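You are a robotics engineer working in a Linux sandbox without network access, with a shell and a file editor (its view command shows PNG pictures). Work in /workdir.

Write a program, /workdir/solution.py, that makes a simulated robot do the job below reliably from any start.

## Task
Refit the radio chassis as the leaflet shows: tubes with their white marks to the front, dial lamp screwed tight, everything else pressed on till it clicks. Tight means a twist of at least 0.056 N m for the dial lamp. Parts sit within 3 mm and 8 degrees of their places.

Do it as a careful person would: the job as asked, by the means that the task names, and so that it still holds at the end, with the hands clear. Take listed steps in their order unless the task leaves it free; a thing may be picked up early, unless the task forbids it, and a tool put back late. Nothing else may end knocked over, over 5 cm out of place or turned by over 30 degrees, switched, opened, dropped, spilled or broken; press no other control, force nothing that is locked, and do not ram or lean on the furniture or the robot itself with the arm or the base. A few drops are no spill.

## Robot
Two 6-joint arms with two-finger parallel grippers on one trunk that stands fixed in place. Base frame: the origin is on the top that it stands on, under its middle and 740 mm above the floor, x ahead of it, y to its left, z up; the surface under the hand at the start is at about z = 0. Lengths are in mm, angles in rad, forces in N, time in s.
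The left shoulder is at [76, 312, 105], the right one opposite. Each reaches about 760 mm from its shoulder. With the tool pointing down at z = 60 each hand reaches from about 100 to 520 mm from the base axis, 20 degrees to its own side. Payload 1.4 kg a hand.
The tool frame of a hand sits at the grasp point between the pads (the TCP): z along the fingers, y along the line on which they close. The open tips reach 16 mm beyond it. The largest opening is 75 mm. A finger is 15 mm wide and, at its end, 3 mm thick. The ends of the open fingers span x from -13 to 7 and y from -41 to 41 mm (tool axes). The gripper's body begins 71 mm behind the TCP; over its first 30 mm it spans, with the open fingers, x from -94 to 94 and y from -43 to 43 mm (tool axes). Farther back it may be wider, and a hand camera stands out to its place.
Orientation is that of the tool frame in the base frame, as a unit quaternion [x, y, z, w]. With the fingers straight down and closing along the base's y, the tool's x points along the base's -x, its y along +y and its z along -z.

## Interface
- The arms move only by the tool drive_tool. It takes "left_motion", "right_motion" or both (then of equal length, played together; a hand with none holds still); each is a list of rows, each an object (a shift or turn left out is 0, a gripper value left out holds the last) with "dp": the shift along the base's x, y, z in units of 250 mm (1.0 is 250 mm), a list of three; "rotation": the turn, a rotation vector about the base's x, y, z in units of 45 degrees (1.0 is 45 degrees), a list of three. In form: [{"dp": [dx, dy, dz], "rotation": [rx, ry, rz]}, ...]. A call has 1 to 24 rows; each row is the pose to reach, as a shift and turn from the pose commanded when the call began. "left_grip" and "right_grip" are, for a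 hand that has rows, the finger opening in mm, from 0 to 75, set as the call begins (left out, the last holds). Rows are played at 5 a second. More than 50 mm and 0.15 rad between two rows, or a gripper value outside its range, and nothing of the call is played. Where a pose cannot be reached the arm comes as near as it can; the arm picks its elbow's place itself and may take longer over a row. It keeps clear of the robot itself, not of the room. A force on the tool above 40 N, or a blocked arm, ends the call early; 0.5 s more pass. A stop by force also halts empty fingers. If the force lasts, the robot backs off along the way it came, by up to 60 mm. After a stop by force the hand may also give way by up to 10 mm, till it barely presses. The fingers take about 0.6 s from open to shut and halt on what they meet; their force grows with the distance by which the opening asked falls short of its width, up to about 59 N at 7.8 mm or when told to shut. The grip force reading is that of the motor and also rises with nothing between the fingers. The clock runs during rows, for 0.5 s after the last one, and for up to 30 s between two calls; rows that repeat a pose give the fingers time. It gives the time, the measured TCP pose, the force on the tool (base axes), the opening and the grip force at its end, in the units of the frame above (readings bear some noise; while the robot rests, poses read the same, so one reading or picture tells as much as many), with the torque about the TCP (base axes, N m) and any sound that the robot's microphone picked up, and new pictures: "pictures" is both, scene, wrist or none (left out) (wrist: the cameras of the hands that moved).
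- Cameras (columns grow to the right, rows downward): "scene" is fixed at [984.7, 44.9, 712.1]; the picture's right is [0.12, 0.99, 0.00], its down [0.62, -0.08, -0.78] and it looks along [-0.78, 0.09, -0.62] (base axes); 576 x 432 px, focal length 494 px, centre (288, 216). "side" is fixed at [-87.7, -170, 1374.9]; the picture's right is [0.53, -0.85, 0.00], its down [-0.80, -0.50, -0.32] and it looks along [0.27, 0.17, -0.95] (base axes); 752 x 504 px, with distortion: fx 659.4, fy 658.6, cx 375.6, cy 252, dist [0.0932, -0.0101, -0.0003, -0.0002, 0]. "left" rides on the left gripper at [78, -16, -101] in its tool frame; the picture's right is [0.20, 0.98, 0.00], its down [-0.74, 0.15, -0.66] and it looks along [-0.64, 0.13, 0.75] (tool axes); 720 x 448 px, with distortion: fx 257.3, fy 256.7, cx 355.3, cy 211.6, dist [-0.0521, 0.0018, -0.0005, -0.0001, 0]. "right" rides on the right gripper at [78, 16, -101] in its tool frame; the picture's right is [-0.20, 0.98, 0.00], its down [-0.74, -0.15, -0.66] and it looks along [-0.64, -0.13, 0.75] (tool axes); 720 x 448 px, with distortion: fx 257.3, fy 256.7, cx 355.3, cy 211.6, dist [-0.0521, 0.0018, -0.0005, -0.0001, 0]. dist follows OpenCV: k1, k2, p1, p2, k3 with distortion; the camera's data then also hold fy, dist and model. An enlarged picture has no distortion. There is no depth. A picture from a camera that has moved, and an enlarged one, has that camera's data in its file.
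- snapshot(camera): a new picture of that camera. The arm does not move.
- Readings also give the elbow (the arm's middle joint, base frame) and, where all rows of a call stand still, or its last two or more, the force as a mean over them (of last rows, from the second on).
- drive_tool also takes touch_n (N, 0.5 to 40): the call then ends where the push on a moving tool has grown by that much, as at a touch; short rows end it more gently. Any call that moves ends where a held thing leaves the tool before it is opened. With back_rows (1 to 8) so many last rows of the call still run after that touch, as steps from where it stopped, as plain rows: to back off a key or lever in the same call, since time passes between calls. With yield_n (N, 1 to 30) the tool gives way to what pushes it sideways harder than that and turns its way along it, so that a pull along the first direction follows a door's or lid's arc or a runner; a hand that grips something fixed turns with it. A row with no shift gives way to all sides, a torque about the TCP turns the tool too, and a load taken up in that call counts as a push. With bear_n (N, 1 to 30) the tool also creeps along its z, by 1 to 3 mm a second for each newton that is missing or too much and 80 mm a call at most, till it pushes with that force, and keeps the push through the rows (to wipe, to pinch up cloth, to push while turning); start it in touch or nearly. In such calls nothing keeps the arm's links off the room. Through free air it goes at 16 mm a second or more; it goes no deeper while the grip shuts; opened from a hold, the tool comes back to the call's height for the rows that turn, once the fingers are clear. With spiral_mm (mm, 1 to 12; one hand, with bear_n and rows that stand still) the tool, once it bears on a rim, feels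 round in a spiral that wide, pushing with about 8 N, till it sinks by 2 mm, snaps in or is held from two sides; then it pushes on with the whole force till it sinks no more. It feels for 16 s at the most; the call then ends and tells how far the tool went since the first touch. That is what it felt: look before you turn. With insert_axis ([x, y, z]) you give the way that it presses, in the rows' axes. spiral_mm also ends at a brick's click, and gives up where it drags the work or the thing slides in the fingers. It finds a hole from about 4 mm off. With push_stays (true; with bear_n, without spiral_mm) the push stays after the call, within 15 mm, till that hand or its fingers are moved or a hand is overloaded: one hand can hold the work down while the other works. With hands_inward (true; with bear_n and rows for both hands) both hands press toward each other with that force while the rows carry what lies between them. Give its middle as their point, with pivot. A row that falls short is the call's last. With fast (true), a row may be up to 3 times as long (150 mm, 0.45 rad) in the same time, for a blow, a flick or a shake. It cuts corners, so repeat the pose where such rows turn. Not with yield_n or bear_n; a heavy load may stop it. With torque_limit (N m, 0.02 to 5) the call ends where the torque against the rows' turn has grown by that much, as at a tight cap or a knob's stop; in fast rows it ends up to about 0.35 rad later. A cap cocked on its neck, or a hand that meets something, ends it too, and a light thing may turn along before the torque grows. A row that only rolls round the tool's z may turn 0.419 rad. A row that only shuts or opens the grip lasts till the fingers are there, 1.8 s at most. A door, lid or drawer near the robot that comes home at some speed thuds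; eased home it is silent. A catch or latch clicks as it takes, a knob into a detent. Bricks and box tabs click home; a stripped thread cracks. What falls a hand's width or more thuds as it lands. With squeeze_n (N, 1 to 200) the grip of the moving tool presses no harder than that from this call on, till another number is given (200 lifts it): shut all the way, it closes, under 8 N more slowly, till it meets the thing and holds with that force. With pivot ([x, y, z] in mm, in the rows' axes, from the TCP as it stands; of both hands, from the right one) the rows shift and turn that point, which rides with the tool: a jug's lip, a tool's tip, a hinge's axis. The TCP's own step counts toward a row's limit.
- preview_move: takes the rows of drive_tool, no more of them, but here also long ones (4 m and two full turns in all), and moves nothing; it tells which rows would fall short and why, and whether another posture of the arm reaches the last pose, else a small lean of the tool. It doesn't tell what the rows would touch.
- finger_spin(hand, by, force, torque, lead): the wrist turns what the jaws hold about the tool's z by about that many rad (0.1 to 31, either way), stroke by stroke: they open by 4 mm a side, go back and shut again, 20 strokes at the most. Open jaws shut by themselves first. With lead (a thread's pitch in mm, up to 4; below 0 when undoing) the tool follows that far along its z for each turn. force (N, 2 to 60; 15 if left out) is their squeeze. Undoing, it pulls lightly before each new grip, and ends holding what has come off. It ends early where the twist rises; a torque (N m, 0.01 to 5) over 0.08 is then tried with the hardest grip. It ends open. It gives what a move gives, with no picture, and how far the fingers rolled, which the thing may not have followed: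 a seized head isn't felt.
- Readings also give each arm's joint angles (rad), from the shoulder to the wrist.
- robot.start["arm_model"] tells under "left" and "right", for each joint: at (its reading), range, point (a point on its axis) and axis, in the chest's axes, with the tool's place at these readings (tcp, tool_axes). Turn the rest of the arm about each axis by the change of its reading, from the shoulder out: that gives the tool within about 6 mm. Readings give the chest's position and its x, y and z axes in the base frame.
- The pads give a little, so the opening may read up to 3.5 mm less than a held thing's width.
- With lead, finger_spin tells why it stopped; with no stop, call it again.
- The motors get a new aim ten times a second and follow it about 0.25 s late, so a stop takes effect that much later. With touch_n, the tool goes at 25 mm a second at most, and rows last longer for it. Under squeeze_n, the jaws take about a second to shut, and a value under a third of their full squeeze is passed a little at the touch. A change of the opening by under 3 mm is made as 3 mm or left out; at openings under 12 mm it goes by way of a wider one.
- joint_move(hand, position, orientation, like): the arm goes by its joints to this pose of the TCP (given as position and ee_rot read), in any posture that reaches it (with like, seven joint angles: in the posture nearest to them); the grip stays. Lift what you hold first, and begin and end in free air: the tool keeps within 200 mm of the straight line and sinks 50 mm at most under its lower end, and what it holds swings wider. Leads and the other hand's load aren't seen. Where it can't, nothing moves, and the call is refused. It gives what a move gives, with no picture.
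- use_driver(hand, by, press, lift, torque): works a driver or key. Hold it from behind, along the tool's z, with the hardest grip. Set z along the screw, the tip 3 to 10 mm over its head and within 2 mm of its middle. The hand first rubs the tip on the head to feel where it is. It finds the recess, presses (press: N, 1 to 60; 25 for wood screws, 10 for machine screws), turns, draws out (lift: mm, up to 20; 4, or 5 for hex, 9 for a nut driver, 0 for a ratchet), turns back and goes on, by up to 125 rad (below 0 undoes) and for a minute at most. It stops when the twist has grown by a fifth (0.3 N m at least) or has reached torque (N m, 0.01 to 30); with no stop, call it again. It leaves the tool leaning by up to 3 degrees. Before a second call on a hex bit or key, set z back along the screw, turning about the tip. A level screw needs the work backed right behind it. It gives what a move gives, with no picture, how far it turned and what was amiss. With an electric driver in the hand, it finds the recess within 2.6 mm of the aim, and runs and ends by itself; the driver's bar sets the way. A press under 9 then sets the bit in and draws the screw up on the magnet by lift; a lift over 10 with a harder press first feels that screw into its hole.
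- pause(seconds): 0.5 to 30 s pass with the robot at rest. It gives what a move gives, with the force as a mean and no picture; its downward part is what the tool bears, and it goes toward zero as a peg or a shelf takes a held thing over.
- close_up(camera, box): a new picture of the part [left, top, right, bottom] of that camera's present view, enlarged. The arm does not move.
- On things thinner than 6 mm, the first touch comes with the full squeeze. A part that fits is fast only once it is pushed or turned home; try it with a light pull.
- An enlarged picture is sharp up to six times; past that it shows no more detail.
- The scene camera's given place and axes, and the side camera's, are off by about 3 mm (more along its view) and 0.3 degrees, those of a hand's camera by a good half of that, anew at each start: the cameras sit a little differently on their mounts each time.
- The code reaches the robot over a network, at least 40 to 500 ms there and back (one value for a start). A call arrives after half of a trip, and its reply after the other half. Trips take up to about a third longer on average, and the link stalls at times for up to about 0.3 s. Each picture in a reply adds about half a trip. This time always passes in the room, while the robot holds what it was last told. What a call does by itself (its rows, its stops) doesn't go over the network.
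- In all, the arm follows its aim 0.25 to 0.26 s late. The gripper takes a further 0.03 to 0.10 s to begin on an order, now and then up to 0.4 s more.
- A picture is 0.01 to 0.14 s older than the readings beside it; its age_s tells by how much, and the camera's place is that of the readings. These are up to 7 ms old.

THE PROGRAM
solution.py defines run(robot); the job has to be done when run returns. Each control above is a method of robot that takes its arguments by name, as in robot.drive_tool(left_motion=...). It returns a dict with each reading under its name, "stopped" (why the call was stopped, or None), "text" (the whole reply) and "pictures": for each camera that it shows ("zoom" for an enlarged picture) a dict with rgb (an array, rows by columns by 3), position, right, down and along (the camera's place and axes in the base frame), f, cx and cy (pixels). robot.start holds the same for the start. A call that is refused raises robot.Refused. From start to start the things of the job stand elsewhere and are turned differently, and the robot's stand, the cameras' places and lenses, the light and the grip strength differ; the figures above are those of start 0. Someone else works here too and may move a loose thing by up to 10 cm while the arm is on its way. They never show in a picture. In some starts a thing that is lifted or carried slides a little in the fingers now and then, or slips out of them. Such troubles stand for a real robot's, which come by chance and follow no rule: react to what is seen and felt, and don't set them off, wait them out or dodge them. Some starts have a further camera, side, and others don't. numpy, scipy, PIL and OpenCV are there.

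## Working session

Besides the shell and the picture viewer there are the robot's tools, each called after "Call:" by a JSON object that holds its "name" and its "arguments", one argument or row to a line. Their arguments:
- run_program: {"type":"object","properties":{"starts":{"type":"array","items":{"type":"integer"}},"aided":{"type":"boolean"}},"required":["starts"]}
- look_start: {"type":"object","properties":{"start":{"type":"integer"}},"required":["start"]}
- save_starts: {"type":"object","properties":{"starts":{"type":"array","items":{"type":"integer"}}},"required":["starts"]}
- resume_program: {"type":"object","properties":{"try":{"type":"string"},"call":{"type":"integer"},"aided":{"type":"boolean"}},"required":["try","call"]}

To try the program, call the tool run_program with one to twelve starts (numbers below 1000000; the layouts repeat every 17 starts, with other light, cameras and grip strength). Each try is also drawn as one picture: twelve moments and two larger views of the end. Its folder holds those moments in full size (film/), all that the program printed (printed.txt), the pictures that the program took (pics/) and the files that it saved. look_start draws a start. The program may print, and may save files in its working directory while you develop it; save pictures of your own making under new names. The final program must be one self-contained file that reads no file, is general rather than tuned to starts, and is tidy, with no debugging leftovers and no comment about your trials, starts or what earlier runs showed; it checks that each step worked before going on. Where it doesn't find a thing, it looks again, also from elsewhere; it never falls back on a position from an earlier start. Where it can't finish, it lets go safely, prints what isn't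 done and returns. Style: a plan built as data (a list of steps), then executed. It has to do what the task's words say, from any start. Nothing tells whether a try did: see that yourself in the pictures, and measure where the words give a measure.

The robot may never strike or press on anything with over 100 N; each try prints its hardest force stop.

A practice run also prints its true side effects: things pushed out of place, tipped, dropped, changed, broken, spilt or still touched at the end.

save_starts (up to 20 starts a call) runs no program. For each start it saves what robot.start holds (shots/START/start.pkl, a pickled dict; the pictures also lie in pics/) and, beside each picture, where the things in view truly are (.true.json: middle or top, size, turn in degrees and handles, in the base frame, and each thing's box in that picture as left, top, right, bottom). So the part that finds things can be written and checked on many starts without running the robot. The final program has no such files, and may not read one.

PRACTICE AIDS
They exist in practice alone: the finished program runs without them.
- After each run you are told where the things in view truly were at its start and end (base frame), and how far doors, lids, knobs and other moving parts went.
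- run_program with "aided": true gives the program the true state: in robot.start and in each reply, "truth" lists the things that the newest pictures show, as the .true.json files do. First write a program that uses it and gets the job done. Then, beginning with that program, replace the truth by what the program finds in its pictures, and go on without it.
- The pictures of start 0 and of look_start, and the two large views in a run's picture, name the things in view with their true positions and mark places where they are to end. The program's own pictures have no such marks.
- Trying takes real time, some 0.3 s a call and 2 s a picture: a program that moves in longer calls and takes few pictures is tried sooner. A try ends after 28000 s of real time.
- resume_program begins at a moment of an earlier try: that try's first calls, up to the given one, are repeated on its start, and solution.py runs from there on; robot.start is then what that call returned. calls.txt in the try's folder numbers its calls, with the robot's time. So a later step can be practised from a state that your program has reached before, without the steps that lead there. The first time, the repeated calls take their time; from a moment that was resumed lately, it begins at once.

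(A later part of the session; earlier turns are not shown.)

```bash
cd /workdir && ls && wc -l src/*.py && cat solution.py
```

```text
__pycache__
a.txt
b.txt
build.py
cal.pkl
col.pkl
core.py
dev.py
dev2.py
dev3.py
dev4.py
ed.py
lab.py
mont.py
pics
refine.py
runs
sfit.pkl
shots
solution.py
src
src_ctx4
src_ctx5a
src_ctx6a
start0
t1.py
t10.py
t11.py
t12.py
t13.py
t2.py
t20.py
t21.py
t22.py
t3.py
t30.py
t31.py
t32.py
t32.txt
t33.py
t34.py
t35.py
t36.py
t37.py
t38.py
t39.py
t4.py
t40.py
t41.py
t42.py
t43.py
t44.py
t45.py
t46.py
t47.py
t48.py
t49.py
t5.py
t50.py
t51.py
t52.py
t53.py
t54.py
t55.py
t56.py
t6.py
t7.py
t8.py
t9.py
truth.py
v
vis.py
worlds
zfit.pkl
   14 src/00_head.py
   93 src/10_geometry.py
  142 src/20_shapes.py
  131 src/25_things.py
  180 src/30_vision.py
  173 src/40_arm.py
  220 src/50_motion.py
   92 src/60_world.py
  188 src/62_search.py
   33 src/63_locate.py
  215 src/65_plan.py
  105 src/70_sight.py
  119 src/75_scout.py
  257 src/80_job.py
   50 src/90_plan.py
 2012 total
import sys,os; os.environ['OMP_NUM_THREADS']=os.environ['OPENBLAS_NUM_THREADS']='1'; sys.path.insert(0,'/workdir')
from dev4 import *
def lamp_test(robot):
    f=Fitter(robot); S=start_no(); sq={25:10,22:10,33:14,100:7,21:10}.get(S,10); pace={21:1.0,33:.5}.get(S,.7)
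    for s in (PLAN[0],PLAN[2]): succeeds(f,s)
    part=next(p for p in f.world.parts if p.kind=='lamp'); carry,stroke=plan_twist(f.arms,f.world,part); arm=carry.arm
    P('TWIST',describe(carry,part),stroke/DEG); f.reach(part,carry); out=[]
    def lamp(): return [(t['yaw'],t['centre'][2]) for t in f.link.readings['truth'] if 'lamp' in t['name']],[t['centre'][:2] for t in f.link.readings['truth'] if 'chassis' in t['name']]
    for k in range(9):
        arm.grip(0,rows=5,squeeze_n=sq); start=arm.tool; P('  held',(arm.q/DEG).round(),arm.read('gripper_force'),lamp())
        for j in range(3):
            path=arm.joints(motion(np.outer(np.linspace(j,j+1,20)*stroke/3,(0,0,-.3,0,0,-1)),origin(part.pose))@start)
            arm.follow([path],pace); out.append((k,j,path[-1],arm.q,arm.aim,lamp()))
            P('  EXP',k,j,'T %.3f'%arm.twist(path[-1]),((path[-1]-arm.q)/DEG).round(2).tolist(),'ft',arm.read('ft_force'),arm.read('ft_torque').tolist(),lamp())
        arm.grip(37,rows=2)
        if 'crack' in f.link.sounds: break
        part.pose=shift(z=max(-.6,56.3-origin(part.pose)[2]))@part.pose
        path=arm.joints(part.pose@turn('z',np.linspace(-stroke,0,40))@carry.grasp); arm.follow([path],FAST)
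        f.close_in(part,carry,1.5)
    arm.rise(45); pickle.dump(out,open('twist.pkl','wb'))
def probe(robot):
    import t54
    f=Fitter(robot); f.arms.park([CEILING]); arm=f.arms[start_no()%2]; rng=np.random.default_rng(start_no()+5); out=[]; sd=SIDES[arm.side]
    home=np.array([0,0,0.1,-0.5,0,0.]); arm.follow([np.linspace(arm.q,home,40)],FAST); arm.resync(home); t0=time.time()
    R=np.array([9,6,1,-3,-9,0,30,30])[:,None]+np.array([35,0,7,29,25,13,8,20])
    def gap(q): return (t54.table(arm.side,q,75,.05)-R).min()
    while time.time()-t0<1100:
        n=400; T=shift(rng.uniform(40,280,n),sd*rng.uniform(-150,520,n),rng.uniform(5,150,n))@turn('z',rng.uniform(0,7,n))@turn('y',rng.uniform(0,1.1,n))@turn('z',rng.uniform(0,7,n))@HAND_DOWN
        q=solve_joints(inverse(arm.model.foot)@T); q=q[(joint_room(q)>.04)&(q[:,2]>STRETCHED)&(apply(T,np.vstack([arm.palm,finger_points(50)]))[...,2].min(1)>0)]
        for t in q:
            if not -16<gap(t)<0: continue
            path=np.linspace(home,t,120); i=119
            while i>2 and gap(path[i])<30: i-=1
            rows=np.vstack([np.linspace(home,path[i],6)[1:],np.linspace(path[i],t,20)[1:]])
            steps=difference(arm.commanded(home),arm.commanded(rows))
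            try: r=robot.preview_move(**{arm.side+'_motion':[{'dp':(s[:3]/250).tolist(),'rotation':(s[3:]/(45*DEG)).tolist()} for s in steps]})
            except robot.Refused as e: print('refused',e); continue
            out.append((arm.side,rows,r['text']))
    pickle.dump(out,open('probe.pkl','wb')); print(len(out))
run=logged(probe if 'start' in os.getcwd() and start_no()<4 else lamp_test)
```

```bash
cd /workdir && cat src/00_head.py src/40_arm.py src/50_motion.py
```

```text
"""Refit the radio chassis: dial lamp, five tubes, two coil covers, two shields, three knobs.

Lengths are in mm, angles in rad, forces in N.  Poses are 4 x 4 matrices in the base frame.
"""
from collections import namedtuple
from copy import copy
from functools import lru_cache

import cv2
import numpy as np
from scipy import ndimage
from scipy.spatial.transform import Rotation

DEG = np.pi / 180
# ---------------------------------------------------------------- arm geometry

SIDES = {"left": 1, "right": -1}
HAND_DOWN = np.diag([-1.0, 1, -1, 1])
FLANGE_TO_TCP = shift(44, 0, 166.25)
JOINT_LOW = np.array([-2.58, -1.536, -1.536, -3.107, -1.536, -2.059])
JOINT_HIGH = np.array([2.58, 2.059, 1.483, -0.035, 1.536, 2.059])
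STRETCHED = -46 * DEG  # beyond this elbow angle the arm follows badly
STIFFNESS = np.array([80, 80, 80, 10, 10, 10.0])  # N m / rad
LINK_MASSES = np.array([1.2, 0.9, 0.45, 0.4, 0.6])  # kg, from the upper arm to the hand
JOINT_AXES = [(2, 1), (1, 1), (1, 1), (1, 1), (0, -1), (2, -1)]  # column of each link frame, and sign


def link_frames(q):
    """The frames of the six links and of the tool, from the foot of the arm at shoulder height."""
    q = np.moveaxis(q, -1, 0)
    steps = [turn("z", q[0]), shift(x=20) @ turn("y", q[1]), shift(z=264) @ turn("y", q[2]),
             shift(245, 0, 60) @ turn("y", q[3]), shift(z=-74) @ turn("x", -q[4]), turn("z", -q[5]),
             HAND_DOWN @ FLANGE_TO_TCP]
    for i in range(1, 7):
        steps[i] = steps[i - 1] @ steps[i]
    return steps


def joint_axes(frames):
    return np.stack([sign * f[..., :3, column] for f, (column, sign) in zip(frames, JOINT_AXES)], -2)


def jacobian(q, point):
    """How a point that rides with the tool moves with each joint; the point is in the tool's frame."""
    frames = link_frames(q)
    at = origin(frames[6] @ shift(*np.moveaxis(point, -1, 0)))
    return np.cross(joint_axes(frames), at[..., None, :] - np.stack([origin(f) for f in frames[:6]], -2))


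def solve_joints(tool):
    """The elbow-up joint angles for a tool pose; the elbow is straight where the arm is too short."""
    wrist = tool @ inverse(FLANGE_TO_TCP) @ HAND_DOWN
    x, y, z = np.moveaxis(origin(wrist), -1, 0)
    swing = np.arctan2(y, x)
    wrist = turn("z", -swing) @ wrist
    tilt, pitch = np.arcsin(wrist[..., 1, 2].clip(-1, 1)), np.arctan2(wrist[..., 0, 2], wrist[..., 2, 2])
    roll = -heading(turn("x", tilt) @ turn("y", -pitch) @ wrist)
    out, up, forearm = np.hypot(x, y) - 20 + 74 * np.sin(pitch), z + 74 * np.cos(pitch), np.hypot(245, 60)
    cosine = (out ** 2 + up ** 2 - 264 ** 2 - forearm ** 2) / (2 * 264 * forearm)
    bend = np.arccos(cosine.clip(-1, 1))
    shoulder = np.arctan2(out, up) - np.arctan2(forearm * np.sin(bend), 264 + forearm * np.cos(bend))
    elbow = bend - np.arctan2(245, 60)
    return stack(swing, shoulder, elbow, pitch - shoulder - elbow, tilt, roll)


def joint_room(q):
    return np.minimum(q - JOINT_LOW, JOINT_HIGH - q).min(-1)


def gravity_torques(q):
    frames = link_frames(q)
    joints, axes = np.stack([origin(f) for f in frames[:6]], -2), joint_axes(frames)
    middles = np.stack([joints[..., 1:3, :].mean(-2), joints[..., 2:4, :].mean(-2), joints[..., 3:5, :].mean(-2),
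                        joints[..., 4, :], joints[..., 4, :] + 70 * frames[6][..., :3, 2]], -2)
    borne = np.triu(np.ones((6, 5)), -1) * LINK_MASSES * 9.81e-3
    moment = borne @ middles - borne.sum(1)[:, None] * joints
    return moment[..., 0] * axes[..., 1] - moment[..., 1] * axes[..., 0]


class ArmModel:
    """Where the tool and its camera truly are for given motor readings, learnt from pictures.

    The terms: joint offsets, bending under load, backlash, the arm's foot, the camera's mount.
    """

    USUAL = np.r_[np.zeros(6), 0.0005, 0.0007, 0.0007, 0.005, 0.009, 0.006,
                  0.0025, 0.0015, 0.0015, 0.001, 0.001, 0.0013, np.zeros(12)]
    SPREAD = np.r_[np.full(6, 0.03), 0.0003, 0.0005, 0.0007, 0.002, 0.004, 0.004, np.full(6, 0.001),
                   10, 10, 6, np.full(3, 0.02), np.full(3, 1.7), np.full(3, 0.003)]

    def __init__(self, side, mount):
        self.foot, self.mount = shift(60, 300 * SIDES[side], 105), mount
        self.forget()

    def forget(self):
        self.terms, self.covariance, self.fixes = self.USUAL.copy(), np.diag(self.SPREAD ** 2), []

    def base(self, terms):
        return self.foot @ motion(terms[..., 18:24], np.zeros(3))

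    @staticmethod
    def joint_errors(q, strain, terms):
        load = gravity_torques(q) + strain
        return terms[..., :6] + terms[..., 6:12] * load + terms[..., 12:18] * np.tanh(load / 0.1)

    def tool(self, q, strain=0, terms=None):
        terms = self.terms if terms is None else terms
        return self.base(terms) @ link_frames(q + self.joint_errors(q, strain, terms))[6]

    def camera_mount(self, terms=None):
        return self.mount @ motion((self.terms if terms is None else terms)[..., 24:], np.zeros(3))

    def joints(self, tool, strain=0):
        """The readings at which the tool truly has this pose, and their room to the joint limits."""
        true = solve_joints(inverse(self.base(self.terms)) @ tool)
        q = true - self.joint_errors(true, strain, self.terms)
        return q, np.minimum(np.minimum(joint_room(q), joint_room(true)), q[..., 2] - STRETCHED)

    def linearised(self, q, strain):
        """The camera poses at these readings and how they change with each term."""
        terms = (self.terms + np.vstack([0 * self.SPREAD, 0.01 * np.diag(self.SPREAD)]))[:, None]
        cameras = self.tool(q, strain, terms) @ self.camera_mount(terms)
        return cameras[0], np.moveaxis(difference(cameras[0], cameras[1:]), 0, -1) * 100 / self.SPREAD

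    def noise(self, camera):
        """The covariance of what the model cannot explain of a camera pose."""
        lever = np.eye(6)
        lever[:3, 3:] = np.cross(np.eye(3), origin(camera) - origin(camera @ inverse(self.mount))).T
        return lever @ np.diag([0.5 ** 2] * 3 + [0.002 ** 2] * 3) @ lever.T

    def uncertainty(self, q, strain):
        cameras, slopes = self.linearised(q[None], strain[None])
        return slopes[0] @ self.covariance @ slopes[0].T + self.noise(cameras[0])

    def learn(self, q, strain, camera, information):
        weight = np.linalg.inv(np.linalg.inv(information + certainty(*[50] * 3, *[0.3] * 3)) + self.noise(camera))
        self.fixes.append((q, strain, camera, weight))
        q, strain, seen, weight = (np.array(column) for column in zip(*self.fixes))
        for round_ in range(3):
            cameras, slopes = self.linearised(q, strain)
            miss = difference(cameras, seen)
            trust = 1 / (1 + np.einsum("ni,nij,nj->n", miss, weight, miss) / 25)
            trust[-1] = trust[-1] if round_ else 1.0
            weighted = np.swapaxes(slopes, 1, 2) @ (weight * trust[:, None, None])
            self.covariance = np.linalg.inv((weighted @ slopes).sum(0) + certainty(*self.SPREAD))
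            self.terms = self.terms + self.covariance @ (
                (weighted @ miss[..., None]).sum(0)[:, 0] + (self.USUAL - self.terms) / self.SPREAD ** 2)


# ---------------------------------------------------------------- hand geometry (tool frame)

# Cuts through a finger: z, least x, inner and outer y beyond the half opening.
FINGER = np.array([(16, -5, 0, 3), (-7, -25, 0, 7.5), (-27, -43, 1, 14), (-47, -70, 2, 26), (-63, -97, 2, 28)])
FINGER_EDGE = 7.0


def box_points(low, high, step):
    points = stack(*grid(*[np.linspace(a, b, 2 + int((b - a) / step)) for a, b in zip(low, high)]))
    return points[(np.isclose(points, low) | np.isclose(points, high)).any(-1)]


@lru_cache(16)
def finger_points(opening):
    points = []
    for z in (16, 12, 7, 1, -7, -17, -27, -37, -47, -55, -63):
        back, inner, outer = (np.interp(-z, -FINGER[:, 0], column) for column in FINGER.T[1:])
        x, y, sign = grid(np.linspace(back, FINGER_EDGE, 2 + int((FINGER_EDGE - back) / (9 - z / 4))),
                          (inner, outer), (-1, 1))
        points.append(stack(x, sign * (opening / 2 + y), z))
    return np.vstack(points)


def palm_points(side):
    y = -16 * SIDES[side]
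    return np.vstack([box_points((-97, -43, -87), (5, 43, -64), 16),
                      box_points((-73, -28, -190), (-17, 28, -95), 30),
                      box_points((-17, y - 8, -126), (66, y + 8, -108), 20),
                      box_points((64, y - 19, -125), (102, y + 19, -87), 20)])


def hand_hulls(opening):
    """Convex pieces that cover what the hand's own camera sees of the hand."""
    fingers = [np.array([(x, sign * (opening / 2 + y), z + 1) for z, back, inner, outer in FINGER
                         for x in (back, FINGER_EDGE + 1) for y in (inner, outer)]) for sign in (1, -1)]
    half = max(45, opening / 2 + 28)
    return fingers + [stack(*grid((-97, 7), (-half, half), (-62, -88))),
                      stack(*grid((-75, -12), (-32, 32), (-80, -170)))]
# ---------------------------------------------------------------- moving an arm

FAST, BRISK, SLOW = 1.0, 0.4, 0.12  # shares of the longest row
ROW_SHIFT, ROW_TURN = 40.0, 0.115
MOST_LAG = 118.0  # an arm that is held back farther from its aim counts as blocked

# By how much each joint must aim ahead, backwards and forwards, to move against its friction.
LEAD = np.array([(-0.38, -1.1, -1.17, -0.75, -0.62, -0.5), (0.38, 0.92, 0.68, 0.78, 0.62, 0.5)]) * DEG


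class Setback(Exception):
    """A move did not go as planned; the step starts again from what is seen."""


class Link:
    """The robot, its latest readings and what it has heard."""

    def __init__(self, robot):
        self.robot, self.readings, self.sounds = robot, robot.start, ""

    @property
    def clicked(self):
        """Whether something has snapped in and not come out again."""
        return self.sounds.rfind("snap") > self.sounds.rfind("pop")

    def call(self, control, **arguments):
        try:
            reply = getattr(self.robot, control)(**arguments)
        except self.robot.Refused as refusal:
            raise Setback(f"{control} was refused: {refusal}") from refusal
        self.readings = {**self.readings, **reply}
        self.sounds += str(reply.get("heard", ""))
        return reply


def deflection(q, point, force):
    """How far beyond q the soft joints must aim to press with this force at a point of the tool's frame."""
    return jacobian(q, point) @ np.asarray(force, float) / (1000 * STIFFNESS)


def lag(q, aim):
    return norm(origin(link_frames(aim)[6]) - origin(link_frames(q)[6]))


def leading(q, way):
    """The aim at which the joints come to q when they move this way."""
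    return q + LEAD.mean(0) + way * (LEAD[1] - LEAD[0]) / 2


def backed_off(tool, distance):
    """The tool moved as steeply upward as it can without sweeping its fingers sideways."""
    across = tool[..., :3, 1]
    return frame(origin(tool) + distance * unit((0, 0, 1) - across * across[..., 2:]), tool[..., :3, :3])


class Arm:
    def __init__(self, link, side):
        self.link, self.side = link, side
        self.aim, self.rest = self.q, np.array([0.95 * SIDES[side], -0.45, 0.1, -0.25, 0, 0])
        foot = shift(60, 300 * SIDES[side], 105)
        camera = camera_pose(link.readings["pictures"][side])
        self.model = ArmModel(side, inverse(foot @ link_frames(self.q)[6]) @ camera)
        self.trim = np.eye(4)  # what the last picture showed to be left of the model's error
        self.palm = palm_points(side)
        self.robot = Body(robot_shape(SIDES[side]), np.eye(4))
        self.load, self.grasp = None, None  # the held part, and the tool's pose in its frame
        self.first_grasp = None  # that pose as it was when the part was taken or last slid

    def read(self, name):
        return np.array(self.link.readings[f"{self.side}_{name}"], float)

    @property
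    def q(self):
        q = self.read("joint angles")[[0, 1, 3, 4, 5, 6]] - np.array([0, 0, 1, 1, 1, 0]) * np.pi / 2
        return q * (-1, 1, 1, 1, -1, -1) if self.side == "left" else q

    @property
    def opening(self):
        return float(self.read("grip_width"))

    @property
    def empty(self):
        return self.opening < 8

    @property
    def parked(self):
        return np.abs(self.q - self.rest).max() < 0.1

    @property
    def strain(self):
        return STIFFNESS * (self.q - self.aim)

    @property
    def tool(self):
        return self.trim @ self.model.tool(self.q, self.strain)

    @property
    def tip(self):
        """The lower end of the held part, in the tool's frame."""
        return origin(inverse(self.grasp))

    def solve(self, tool):
        return self.model.joints(inverse(self.trim) @ tool)

    def joints(self, tool):
        return self.model.joints(inverse(self.trim) @ tool, self.strain)[0]

    def clearance(self, q, bodies, opening, grasp=None, enough=17):
        """How far the hand, the forearm and the load stay from the bodies, beyond what each needs."""
        tools, joints = self.trim @ self.model.tool(q), [origin(f) for f in link_frames(q)[2:5]]
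        pieces = [(apply(tools, finger_points(opening)), 0), (apply(tools, self.palm), 5)]
        if grasp is not None:
            pieces.append((apply(tools @ inverse(grasp), self.load.shape.skin(12)), 0))
        shares = np.array([(0.5, 0.5, 0), (0.25, 0.75, 0), (0, 1, 0), (0, 0.5, 0.5), (0, 0, 1)])
        pieces.append((apply(self.model.base(self.model.terms), shares @ np.stack(joints, -2)), 42))
        return np.min([distance_to([*bodies, self.robot], points, need + enough).min(-1) - need
                       for points, need in pieces], 0)

    def commanded(self, q):
        return self.model.foot @ link_frames(q)[6]

    def play(self, aims, grip=None, **options):
        """Send joint aims as rows of the tool's pose."""
        aims = np.clip(aims, JOINT_LOW + 0.012, JOINT_HIGH - 0.012)
        aims = self.split(np.vstack([self.aim, aims]))
        for first in range(0, len(aims), 24):
            batch = aims[first:first + 24]
            steps = difference(self.commanded(self.aim), self.commanded(batch))
            arguments = {f"{self.side}_motion": [
                {"dp": (step[:3] / 250).tolist(), "rotation": (step[3:] / (45 * DEG)).tolist()} for step in steps]}
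            if grip is not None:
                arguments[f"{self.side}_grip"] = float(grip)
            reply = self.link.call("drive_tool", **arguments, **options)
            trouble = reply["stopped"] or ("out of reach" in reply["text"] and "a pose was out of reach")
            self.aim = self.q if trouble else batch[-1]
            if self.load:
                self.load.pose = self.tool @ inverse(self.grasp)
            if trouble:
                self.resync(leading(self.q, 0))
                raise Setback(trouble)

    def split(self, aims):
        """The aims after the first, with more put in wherever a row would be too long."""
        tools = self.commanded(aims)
        steps = difference(tools[:-1], tools[1:])
        counts = np.ceil(np.maximum(norm(steps[:, :3]) / 47, norm(steps[:, 3:]) / 0.14) + 1e-6).astype(int)
        return np.vstack([np.linspace(a, b, n + 1)[1:] for a, b, n in zip(aims, aims[1:], counts)])

    def paced(self, path, pace):
        """Points of a dense joint path, one for each row, starting and ending gently."""
        tools = self.commanded(path)
        steps = difference(tools[:-1], tools[1:])
        cost = np.maximum(norm(steps[:, :3]) / ROW_SHIFT, norm(steps[:, 3:]) / ROW_TURN) / pace
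        done = np.r_[0, np.cumsum(cost + 1e-9)]
        rows = np.arange(np.ceil(done[-1] + 0.5 + (pace > SLOW)))
        ramp = np.minimum(np.minimum((rows + 1) / 2, (len(rows) - rows) / 3), 1)
        marks = np.cumsum(ramp) / ramp.sum() * done[-1]
        return stack(*[np.interp(marks, done, column) for column in path.T])

    def twist(self, q):
        """The torque about the tool's axis that has kept the joints short of these angles."""
        levers = np.c_[jacobian(q, np.zeros(3)) / 1000, joint_axes(link_frames(q))]
        friction = STIFFNESS * (LEAD[1] - LEAD[0]) / 4
        weighted = levers.T / friction ** 2
        prior = certainty(5, 5, 5, 0.1, 0.1, 1, axes=link_frames(q)[6])
        return np.linalg.solve(weighted @ levers + prior, weighted @ (STIFFNESS * (q - self.q)))[3:] @ link_frames(q)[6][:3, 2]

    def follow(self, legs, pace, **options):
        """Move along dense joint paths, aiming ahead of them by what friction takes."""
        rows = np.vstack([self.paced(leg, pace) for leg in legs])
        way = np.clip(np.diff(np.vstack([legs[0][:1], rows]), axis=0) / (0.03 * DEG), -1, 1)
        aims = leading(rows, way)
        self.play(np.vstack([aims, aims[-1]]), **options)

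    def line(self, *tools, pace=BRISK):
        shares = np.linspace(0, 1, 20)
        self.follow([self.joints(blend(a, b, shares)) for a, b in zip((self.tool, *tools), tools)], pace)

    def rise(self, height):
        self.line(shift(z=height) @ self.tool if self.load else backed_off(self.tool, height))

    def resync(self, aim):
        """Set the commanded pose outright; rows only shift it, so what they fell short by stays in it."""
        pose = self.commanded(aim)
        self.link.call("joint_move", hand=self.side, position=origin(pose).tolist(),
                       orientation=Rotation.from_matrix(pose[:3, :3]).as_quat().tolist(),
                       like=self.read("joint angles").tolist())
        self.aim = aim

    def grip(self, opening, rows=1, **options):
        self.play(np.array([self.aim] * rows), grip=opening, **options)

    def align(self, point, target, tolerance, tries=6):
        """Bring a point of the tool's frame over the target with the joints that have the least friction."""
        for attempt in range(tries + 1):
            miss = (target - apply(self.tool, point))[:2]
            if norm(miss) < tolerance or attempt == tries:
                return norm(miss)
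            levers = jacobian(self.q, point)[:, :2] * np.array([1, 0, 0, 1, 1, 0])[:, None]
            change = np.linalg.lstsq(levers.T, miss, rcond=None)[0]
            change *= np.abs(change) * norm(levers) > 0.2
            self.play(np.array([leading(self.q + change, np.sign(change))] * 2))

    def sink(self, point, height):
        """Lower a point of the tool's frame to this height with the shoulder alone."""
        way = np.array([0, 1, 0, 0, 0, 0])
        change = way * (height - apply(self.tool, point)[2]) / jacobian(self.q, point)[1, 2]
        self.ease(leading(self.q + change, way))

    def press(self, tool, force):
        """Aim for this pose and bear down on the held part's lower end with this force."""
        q = self.joints(tool)
        beyond = deflection(q, self.tip, (0, 0, -force))
        self.ease(leading(q + beyond * min(1, MOST_LAG / lag(self.q, q + beyond)), 0))

    def relax(self):
        self.ease(leading(self.q, 0))

    def ease(self, aim):
        self.play(np.vstack([np.linspace(self.aim, aim, 4)[1:], aim, aim]))
```

```bash
cd /workdir && cat src/60_world.py src/62_search.py src/63_locate.py
```

```text
# ---------------------------------------------------------------- what is known of the table


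class Part(Body):
    def __init__(self, kind, pose):
        super().__init__(PART_SHAPES[kind], pose)
        self.kind, self.spec = kind, KINDS[kind]
        self.views = []  # recent pictures of it where it is now
        self.inspected, self.inspections = False, 0  # whether and how often it has just been seen from close by
        self.keyed = False  # its pose also tells where its mark is
        self.fitted = False

    @property
    def middle(self):
        return apply(self.pose, np.array([0, 0, self.shape.high[2] / 2]))


class World:
    def __init__(self):
        not_found_yet = shift(x=5000)
        self.board, self.chassis, self.leaflet = (
            Body(shape(), not_found_yet) for shape in (board_shape, chassis_shape, leaflet_shape))
        self.robot = [Body(robot_shape(side), np.eye(4)) for side in SIDES.values()]
        self.radio, self.parts = [self.board, self.chassis], []
        self.failed_tools = []  # arms and poses of their tools that have not worked

    @property
    def fixtures(self):
        return [self.board, self.chassis, self.leaflet]

    def bodies(self, without=None):
        return self.fixtures + [part for part in self.parts if part is not without]

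    def loose(self, kind=None):
        return [part for part in self.parts if not part.fitted and kind in (None, part.kind)]

    def missing(self, kind):
        return KINDS[kind].count - sum(part.kind == kind for part in self.parts)

    def seat(self, kind, place):
        return self.chassis.pose @ shift(*place, KINDS[kind].seat)

    def mistrust(self, arm, tools):
        """A cost for the poses of an arm's tool that are like ones that have not worked."""
        misses = [difference(tool, tools) for other, tool in self.failed_tools if other is arm]
        return sum(3.0 * (norm(miss[:, :3]) < 30) * (norm(miss[:, 3:]) < 25 * DEG) for miss in misses)

    def may_roll_off(self, part):
        """Whether a part lies on its side with its middle at or beyond the edge of what bears it."""
        (x, y, z), a = part.middle, spread(0, 2 * np.pi, 0.8)
        lowest = self.floor(x + 8 * np.cos(a), y + 8 * np.sin(a)).min()
        return lean(part.pose) > 45 * DEG and z - part.shape.high[0] > lowest + 3

    def floor(self, x, y):
        """The height of the table or of the fixture on it."""
        points = stack(x, y, 110)
        for _ in range(12):
            points[..., 2] -= distance_to(self.fixtures, points)
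        return points[..., 2]

    def freedom(self, part, slack):
        """How closely the place where a part rests ties its pose, as an information matrix."""
        if lean(part.pose) < 6 * DEG:
            x, y, z = apply(part.pose, part.shape.skin(8)).T
            floor = self.floor(x, y)
            if np.ptp(floor) < 1 or floor.min() > z.min() + 5:
                return certainty(slack, slack, 0.3, 0.004, 0.004, 0.001)
        return certainty(slack, slack, 0.5 * slack, *[0.04 * slack] * 3)

    def free_spots(self, part, radius, step):
        """Points of the table or the felt with a level and empty circle around them."""
        x, y = grid(np.arange(110, 500, step), np.arange(-480, 600, step))
        a = spread(0, 2 * np.pi, 0.8)
        around = self.floor(x[:, None] + radius * np.cos(a), y[:, None] + radius * np.sin(a))
        spots = stack(x, y, around.mean(1))
        above = distance_to(self.bodies(part), spots + (0, 0, radius + 5))
        level = (np.ptp(around, axis=1) < 1) & (spots[:, 2] < FELT + 1) & (above > radius + 4)
        return spots[level]

    def upright_rests(self, part):
        if part.kind in RACK_HOLES:
            holes = [self.board.pose @ shift(*at, 12) for at in RACK_HOLES[part.kind]]
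            others = [other for other in self.parts if other is not part]
            return [hole for hole in holes if distance_to(others, origin(hole) + (0, 0, 25)) > 15]
        return list(shift(*self.free_spots(part, 30, 60).T))

    def lying_rests(self, part):
        radius, length = part.shape.high[[0, 2]]
        spots = self.free_spots(part, 52, 45)
        spots = spots[np.argsort(norm(spots - (280, 0.6 * part.middle[1], 0)))][:24:3]
        return [shift(*spot + (0, 0, radius)) @ turn("z", yaw) @ turn("y", 90 * DEG) @ shift(z=-length / 2)
                for spot in spots for yaw in spread(0, 2 * np.pi, 45 * DEG)]
# ---------------------------------------------------------------- finding parts in pictures

CELL = 5.0
TABLE_X, TABLE_Y = np.arange(10, 720, CELL), np.arange(-640, 740, CELL)
AROUND = spread(0, 2 * np.pi, 3 * DEG)


def colour_shares(tones, colour):
    """How likely the tones are of this colour, and how likely of the table, the felt or the wood."""
    def likelihood(name):
        mean, deviation = COLOURS[name]
        return np.exp(-0.5 * norm((tones - mean) / deviation) ** 2) / np.prod(deviation)

    own, plain = likelihood(colour), sum(likelihood(name) for name in ("table", "felt", "wood"))
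    return own / (own + plain + 10), plain / (own + plain + 10)


def on_ring(part, radius, height, angles):
    points = stack(radius * np.cos(angles), radius * np.sin(angles), height)
    return apply(part.pose, points.reshape(-1, 3)).reshape(points.shape)


def colour_contrast(views, part, bodies):
    """How much more of the part's colour lies inside its outline than just outside."""
    inside, outside = [np.zeros(10)], [np.zeros(10)]
    skin = apply(part.pose, part.shape.skin(4))
    for view in views:
        corners = skin[cv2.convexHull(np.float32(view.project(skin)), returnPoints=False)[:, 0]]
        spokes = np.linspace(corners, np.roll(corners, 1, 0), 3, endpoint=False).reshape(-1, 3) - part.middle
        for found, spoke in ((inside, 0.3 * spokes), (inside, 0.8 * spokes), (outside, spokes + 3.5 * unit(spokes))):
            points = part.middle + spoke
            found.append(colour_shares(view.tones(points[view.sees(points, bodies)]), part.spec.colour)[0])
    return np.concatenate(inside).mean() - np.concatenate(outside).mean()


def shade_contrast(views, part, bodies):
    """How much darker the part is where it should be, if its ends are the right way round."""
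    found = [np.zeros(30)]
    for view in views:
        for pair in part.spec.shades:
            points = np.array([on_ring(part, *ring, AROUND) for ring in pair])
            sight = unit(origin(view.pose) - points[1])
            facing = (sight * unit(points[1] - on_ring(part, 0, pair[1][1], AROUND))).sum(1) > 0.5
            seen = facing & view.sees(points[0], [part, *bodies]) & view.sees(points[1], bodies)
            found.append(np.diff(view.tones(points)[:, seen, 2], axis=0)[0])
    return np.concatenate(found).mean()


def read_mark(views, part, bodies):
    """By what angle a tube's white mark is off its -x side, and how sure that is."""
    angles, flank = np.arange(-180, 180) * DEG, 11
    radius, height = np.array(part.spec.mark).T[..., None]
    total, weight = np.zeros(len(angles)), np.zeros(len(angles))
    for view in views:
        fit = register([view], [part], bodies, part.middle, certainty(1, 1, 0.3, 0.003, 0.003, 0.001), (1.5, 1, 0.8))
        points = on_ring(Body(part.shape, fit.move @ part.pose), radius, height, angles + np.pi)
        eye = origin(inverse(part.pose) @ view.pose)
        frontal = np.maximum(np.cos(angles + np.pi - np.arctan2(eye[1], eye[0])) - 0.55, 0) / 0.45
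        sharp = view.focal[0] / norm(eye) * min(1, 2 * norm(eye[:2]) / norm(eye))
        light = ndimage.uniform_filter1d(view.tones(points)[..., 2], 7, mode="wrap")
        ridge = light - (np.roll(light, flank, 1) + np.roll(light, -flank, 1)) / 2
        seen = view.sees(points.reshape(-1, 3), bodies).reshape(light.shape) * frontal * sharp ** 2
        total, weight = total + (seen * ridge).mean(0), weight + seen.mean(0)
    score = total / (weight + 0.1)
    near = (score.argmax() + np.arange(-6, 7)) % len(angles)
    peak = np.maximum(score[near] - 0.6 * score.max(), 1e-9)
    return wrap(angles[near[6]] + peak @ np.arange(-6, 7) * DEG / peak.sum()), total[near[6]] * (score.max() > 0.3)


class Search:
    """Looks for loose parts all over the table: colours suggest places, outlines decide."""

    def __init__(self, world, views):
        views = [copy(view).hide([apply(world.board.pose, BOARD_LABEL)], 2) for view in views]
        self.world, self.views = world, views
        x, y = grid(TABLE_X, TABLE_Y)
        self.floor = stack(x, y, world.floor(x, y))
        self.cells = self.floor + (0, 0, 14)
        self.weights, self.tones = np.zeros((len(views), len(x))), np.zeros((len(views), len(x), 3))
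        usual = np.where(self.floor[:, 2:] < 1, COLOURS["table"][0], COLOURS["felt"][0])
        for view, weight, tones in zip(views, self.weights, self.tones):
            away = norm(self.cells - origin(view.pose))
            seen = (away < 560) & (self.floor[:, 2] < PLATE + 2)
            seen[seen] = view.sees(self.cells[seen], world.bodies() + world.robot)
            plain = seen & (self.floor[:, 2] < FELT + 1)
            if plain.sum() > 300:
                cast = view.cast + np.median(view.tones(self.cells[plain]) - usual[plain], 0)
                view.cast = cast.clip((-0.1, -0.1, -0.5), (0.1, 0.1, 0.5))
            weight[seen], tones[seen] = (300 / np.maximum(away[seen], 180)) ** 3, view.tones(self.cells[seen])

    def votes(self, colour, radius):
        """How well each cell suits the middle of a patch of this colour with plain surroundings."""
        def blurred(values, width):
            return ndimage.gaussian_filter(values.reshape(len(TABLE_X), -1), width / CELL).ravel()

        free = distance_to(self.world.bodies() + self.world.robot, self.cells, 6) > 5
        weights = free * (self.floor[:, 2] < FELT + 1) * self.weights / (self.weights.sum(0) + 0.1)
        own, plain = ((share * weights).sum(0) for share in colour_shares(self.tones, colour))
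        surround = blurred(plain, 2.5 * radius) / (blurred(weights.sum(0), 2.5 * radius) + 0.02)
        return blurred(own, 0.5 * radius) * np.clip(3 * surround - 0.9, 0, 1)

    def best_views(self, point):
        weights = self.weights[:, norm(self.cells[:, :2] - point[:2]) < 25].mean(1)
        return [self.views[i] for i in np.argsort(-weights)[:4] if weights[i] > 0.2 * weights.max()]

    def judge(self, kind, pose):
        """Fit a part to the pictures from this pose on, and score the result."""
        part, others = Part(kind, pose), self.world.bodies() + self.world.robot
        part.views = self.best_views(part.middle)
        fit = register(part.views, [part], others, part.middle, self.world.freedom(part, 4), (4, 2.5, 1.5, 1))
        part.pose, support = fit.move @ pose, fit.quality * fit.count / (fit.count + 6)
        if support < 0.4:
            return 0, part
        colour, shade = colour_contrast(part.views, part, others), shade_contrast(part.views, part, others)
        return support + 0.4 * colour + 0.5 * np.clip(shade, -0.2, 0.2) + 0.08 * min(part.pose[2, 2], 0), part

    def in_racks(self, kind, count):
        holes = [self.world.board.pose @ shift(*at, 12) for at in RACK_HOLES.get(kind, [])]
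        found = [self.judge(kind, hole) for hole in holes if distance_to(self.world.parts, origin(hole) + (0, 0, 25)) > 5]
        return [(score, part) for score, part in found if score > np.mean(part.spec.showing)]

    def around(self, kind, cells):
        """The best fit of the part with its middle over one of these cells."""
        shape, views = PART_SHAPES[kind], self.best_views(self.cells[cells].mean(0))
        tilts = (0, 90, 180) if np.ptp(self.floor[cells, 2]) < 2 else (0, 28, 90, 180)
        turns = np.vstack([turn("z", spread(0, 2 * np.pi, 14 / (1 + shape.high[2] * np.sin(tilt)))) @ turn("y", tilt)
                           for tilt in np.array(tilts) * DEG]) @ shift(z=-shape.high[2] / 2)
        turns = shift(z=-apply(turns, shape.skin(4))[..., 2].min(1)) @ turns
        poses = (shift(*self.floor[cells].T)[:, None] @ turns).reshape(-1, 4, 4)
        totals, counts = sum((np.array(edge_scores(view, shape, poses, 2, 2)) for view in views), np.zeros((2, 1)))
        scores, found = totals / (counts + 10 * len(views) + 1) + np.zeros(len(poses)), []
        for _ in range(4):
            best = poses[scores.argmax()]
            found.append(self.judge(kind, best))
            scores[poses[:, :3, 2] @ best[:3, 2] > np.cos(25 * DEG)] = -np.inf
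        return max(found, key=lambda candidate: candidate[0])

    def on_table(self, kind, count):
        radius, _, length = PART_SHAPES[kind].high
        votes, found = self.votes(KINDS[kind].colour, radius), []
        for _ in range(count + 3):
            if votes.max() < 0.2:
                break
            away = norm(self.cells[:, :2] - self.cells[votes.argmax(), :2])
            score, part = self.around(kind, np.flatnonzero((away < length / 2 + 6) & (votes > 0.4 * votes.max())))
            votes[away < radius + 5] = 0
            if score > part.spec.showing[0]:
                votes[distance_to([part], self.cells, 11) < 10] = 0
                found.append((score, part))
        return found

    def find(self, kind, count):
        """Add up to so many parts of this kind to the world; tell how many are still missing."""
        for candidates in (self.in_racks, self.on_table):
            for _, part in sorted(candidates(kind, count) if count else [], key=lambda found: -found[0]):
                if count and distance_to(self.world.parts, part.middle) > 5:
                    self.world.parts.append(part)
                    count -= 1
        return count

    def again(self, part):
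        """Find a known part anew close to where it was; tell whether it is there."""
        self.world.parts.remove(part)
        cells = np.flatnonzero(norm(self.cells[:, :2] - part.middle[:2]) < 13)
        (kept, same), (score, other) = self.judge(part.kind, part.pose), self.around(part.kind, cells)
        self.world.parts.append(part)
        if kept + 0.05 > score:
            score, part.pose = kept, same.pose
        else:
            part.pose, part.keyed = other.pose, False
        return score > part.spec.showing[1]

    def confirms(self, part):
        """False if the views show a part's place well and the part is not in it."""
        views = [view for view in self.views if norm(origin(view.pose) - part.middle) < 380]
        fit = register(views, [part], self.world.bodies(part) + self.world.robot, part.middle,
                       self.world.freedom(part, 3), (3, 2, 1.5, 1))
        return fit.quality > 0.35 or fit.count < 30

    def worth_a_look(self, kinds, near, tried):
        """A point where a missing part's colour shows, or else one that the views have not shown well."""
        lack = (self.floor[:, 2] < PLATE + 2) / (1 + (2 * self.weights.sum(0)) ** 2)
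        lack = ndimage.gaussian_filter(lack.reshape(len(TABLE_X), -1), 45 / CELL, mode="constant").ravel()
        appeal = 0.6 * lack / (1 + norm(self.cells[:, :2] - near[:2]) / 200)
        appeal += np.max([self.votes(KINDS[kind].colour, PART_SHAPES[kind].high[0]) for kind in kinds], 0)
        for point in tried:
            appeal *= 1 - 0.75 * np.exp(-(norm(self.cells - point) / 70) ** 2)
        return self.cells[appeal.argmax()]
# ---------------------------------------------------------------- finding the board, the chassis and the leaflet


def flattened(pose):
    return shift(*origin(pose)[:2]) @ turn("z", heading(pose))


def locate(views, shapes, guess, ranges, step):
    """The pose on the table, within these ranges of x, y and turn, at which the shapes' edges show best."""
    for blur, thin in ((3, 5), (1.5, 2)):
        x, y, yaw = grid(*[spread(-half, half, s) for half, s in zip(ranges, (step, step, step / 260))])
        poses = guess @ shift(x, y) @ turn("z", yaw)
        guess = poses[sum(edge_scores(view, shape, poses, blur, thin)[0] for view in views for shape in shapes).argmax()]
        ranges, step = (1.5 * step, 1.5 * step, 1.5 * step / 260), step / 3
    return guess


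def settle(views, body, others, slack=5):
    """Fit a thing that stands on the table to the pictures."""
    fit = register(views, [body], others, origin(body.pose), certainty(slack, slack, 1, 0.002, 0.002, slack / 200))
    body.pose = flattened(fit.move @ body.pose)
    return fit


def locate_radio(view, world):
    """Find the board and the chassis in a fixed camera's picture; tell how well they fit."""
    board, chassis = world.board, world.chassis
    board.pose = locate([view], [board.shape, chassis.shape], shift(350, 0), (170, 350, 0.3), 10)
    settle([view], board, [])
    chassis.pose = locate([view], [chassis.shape], board.pose, (100, 110, 0.25), 7)
    fit = register([view], [chassis], [], origin(view.pose), certainty(5, 5, 5, 0.006, 0.006, 0.006))
    view.pose = inverse(fit.move) @ view.pose
    return min(settle([view], chassis, []).quality, settle([view], board, [chassis]).quality)
```

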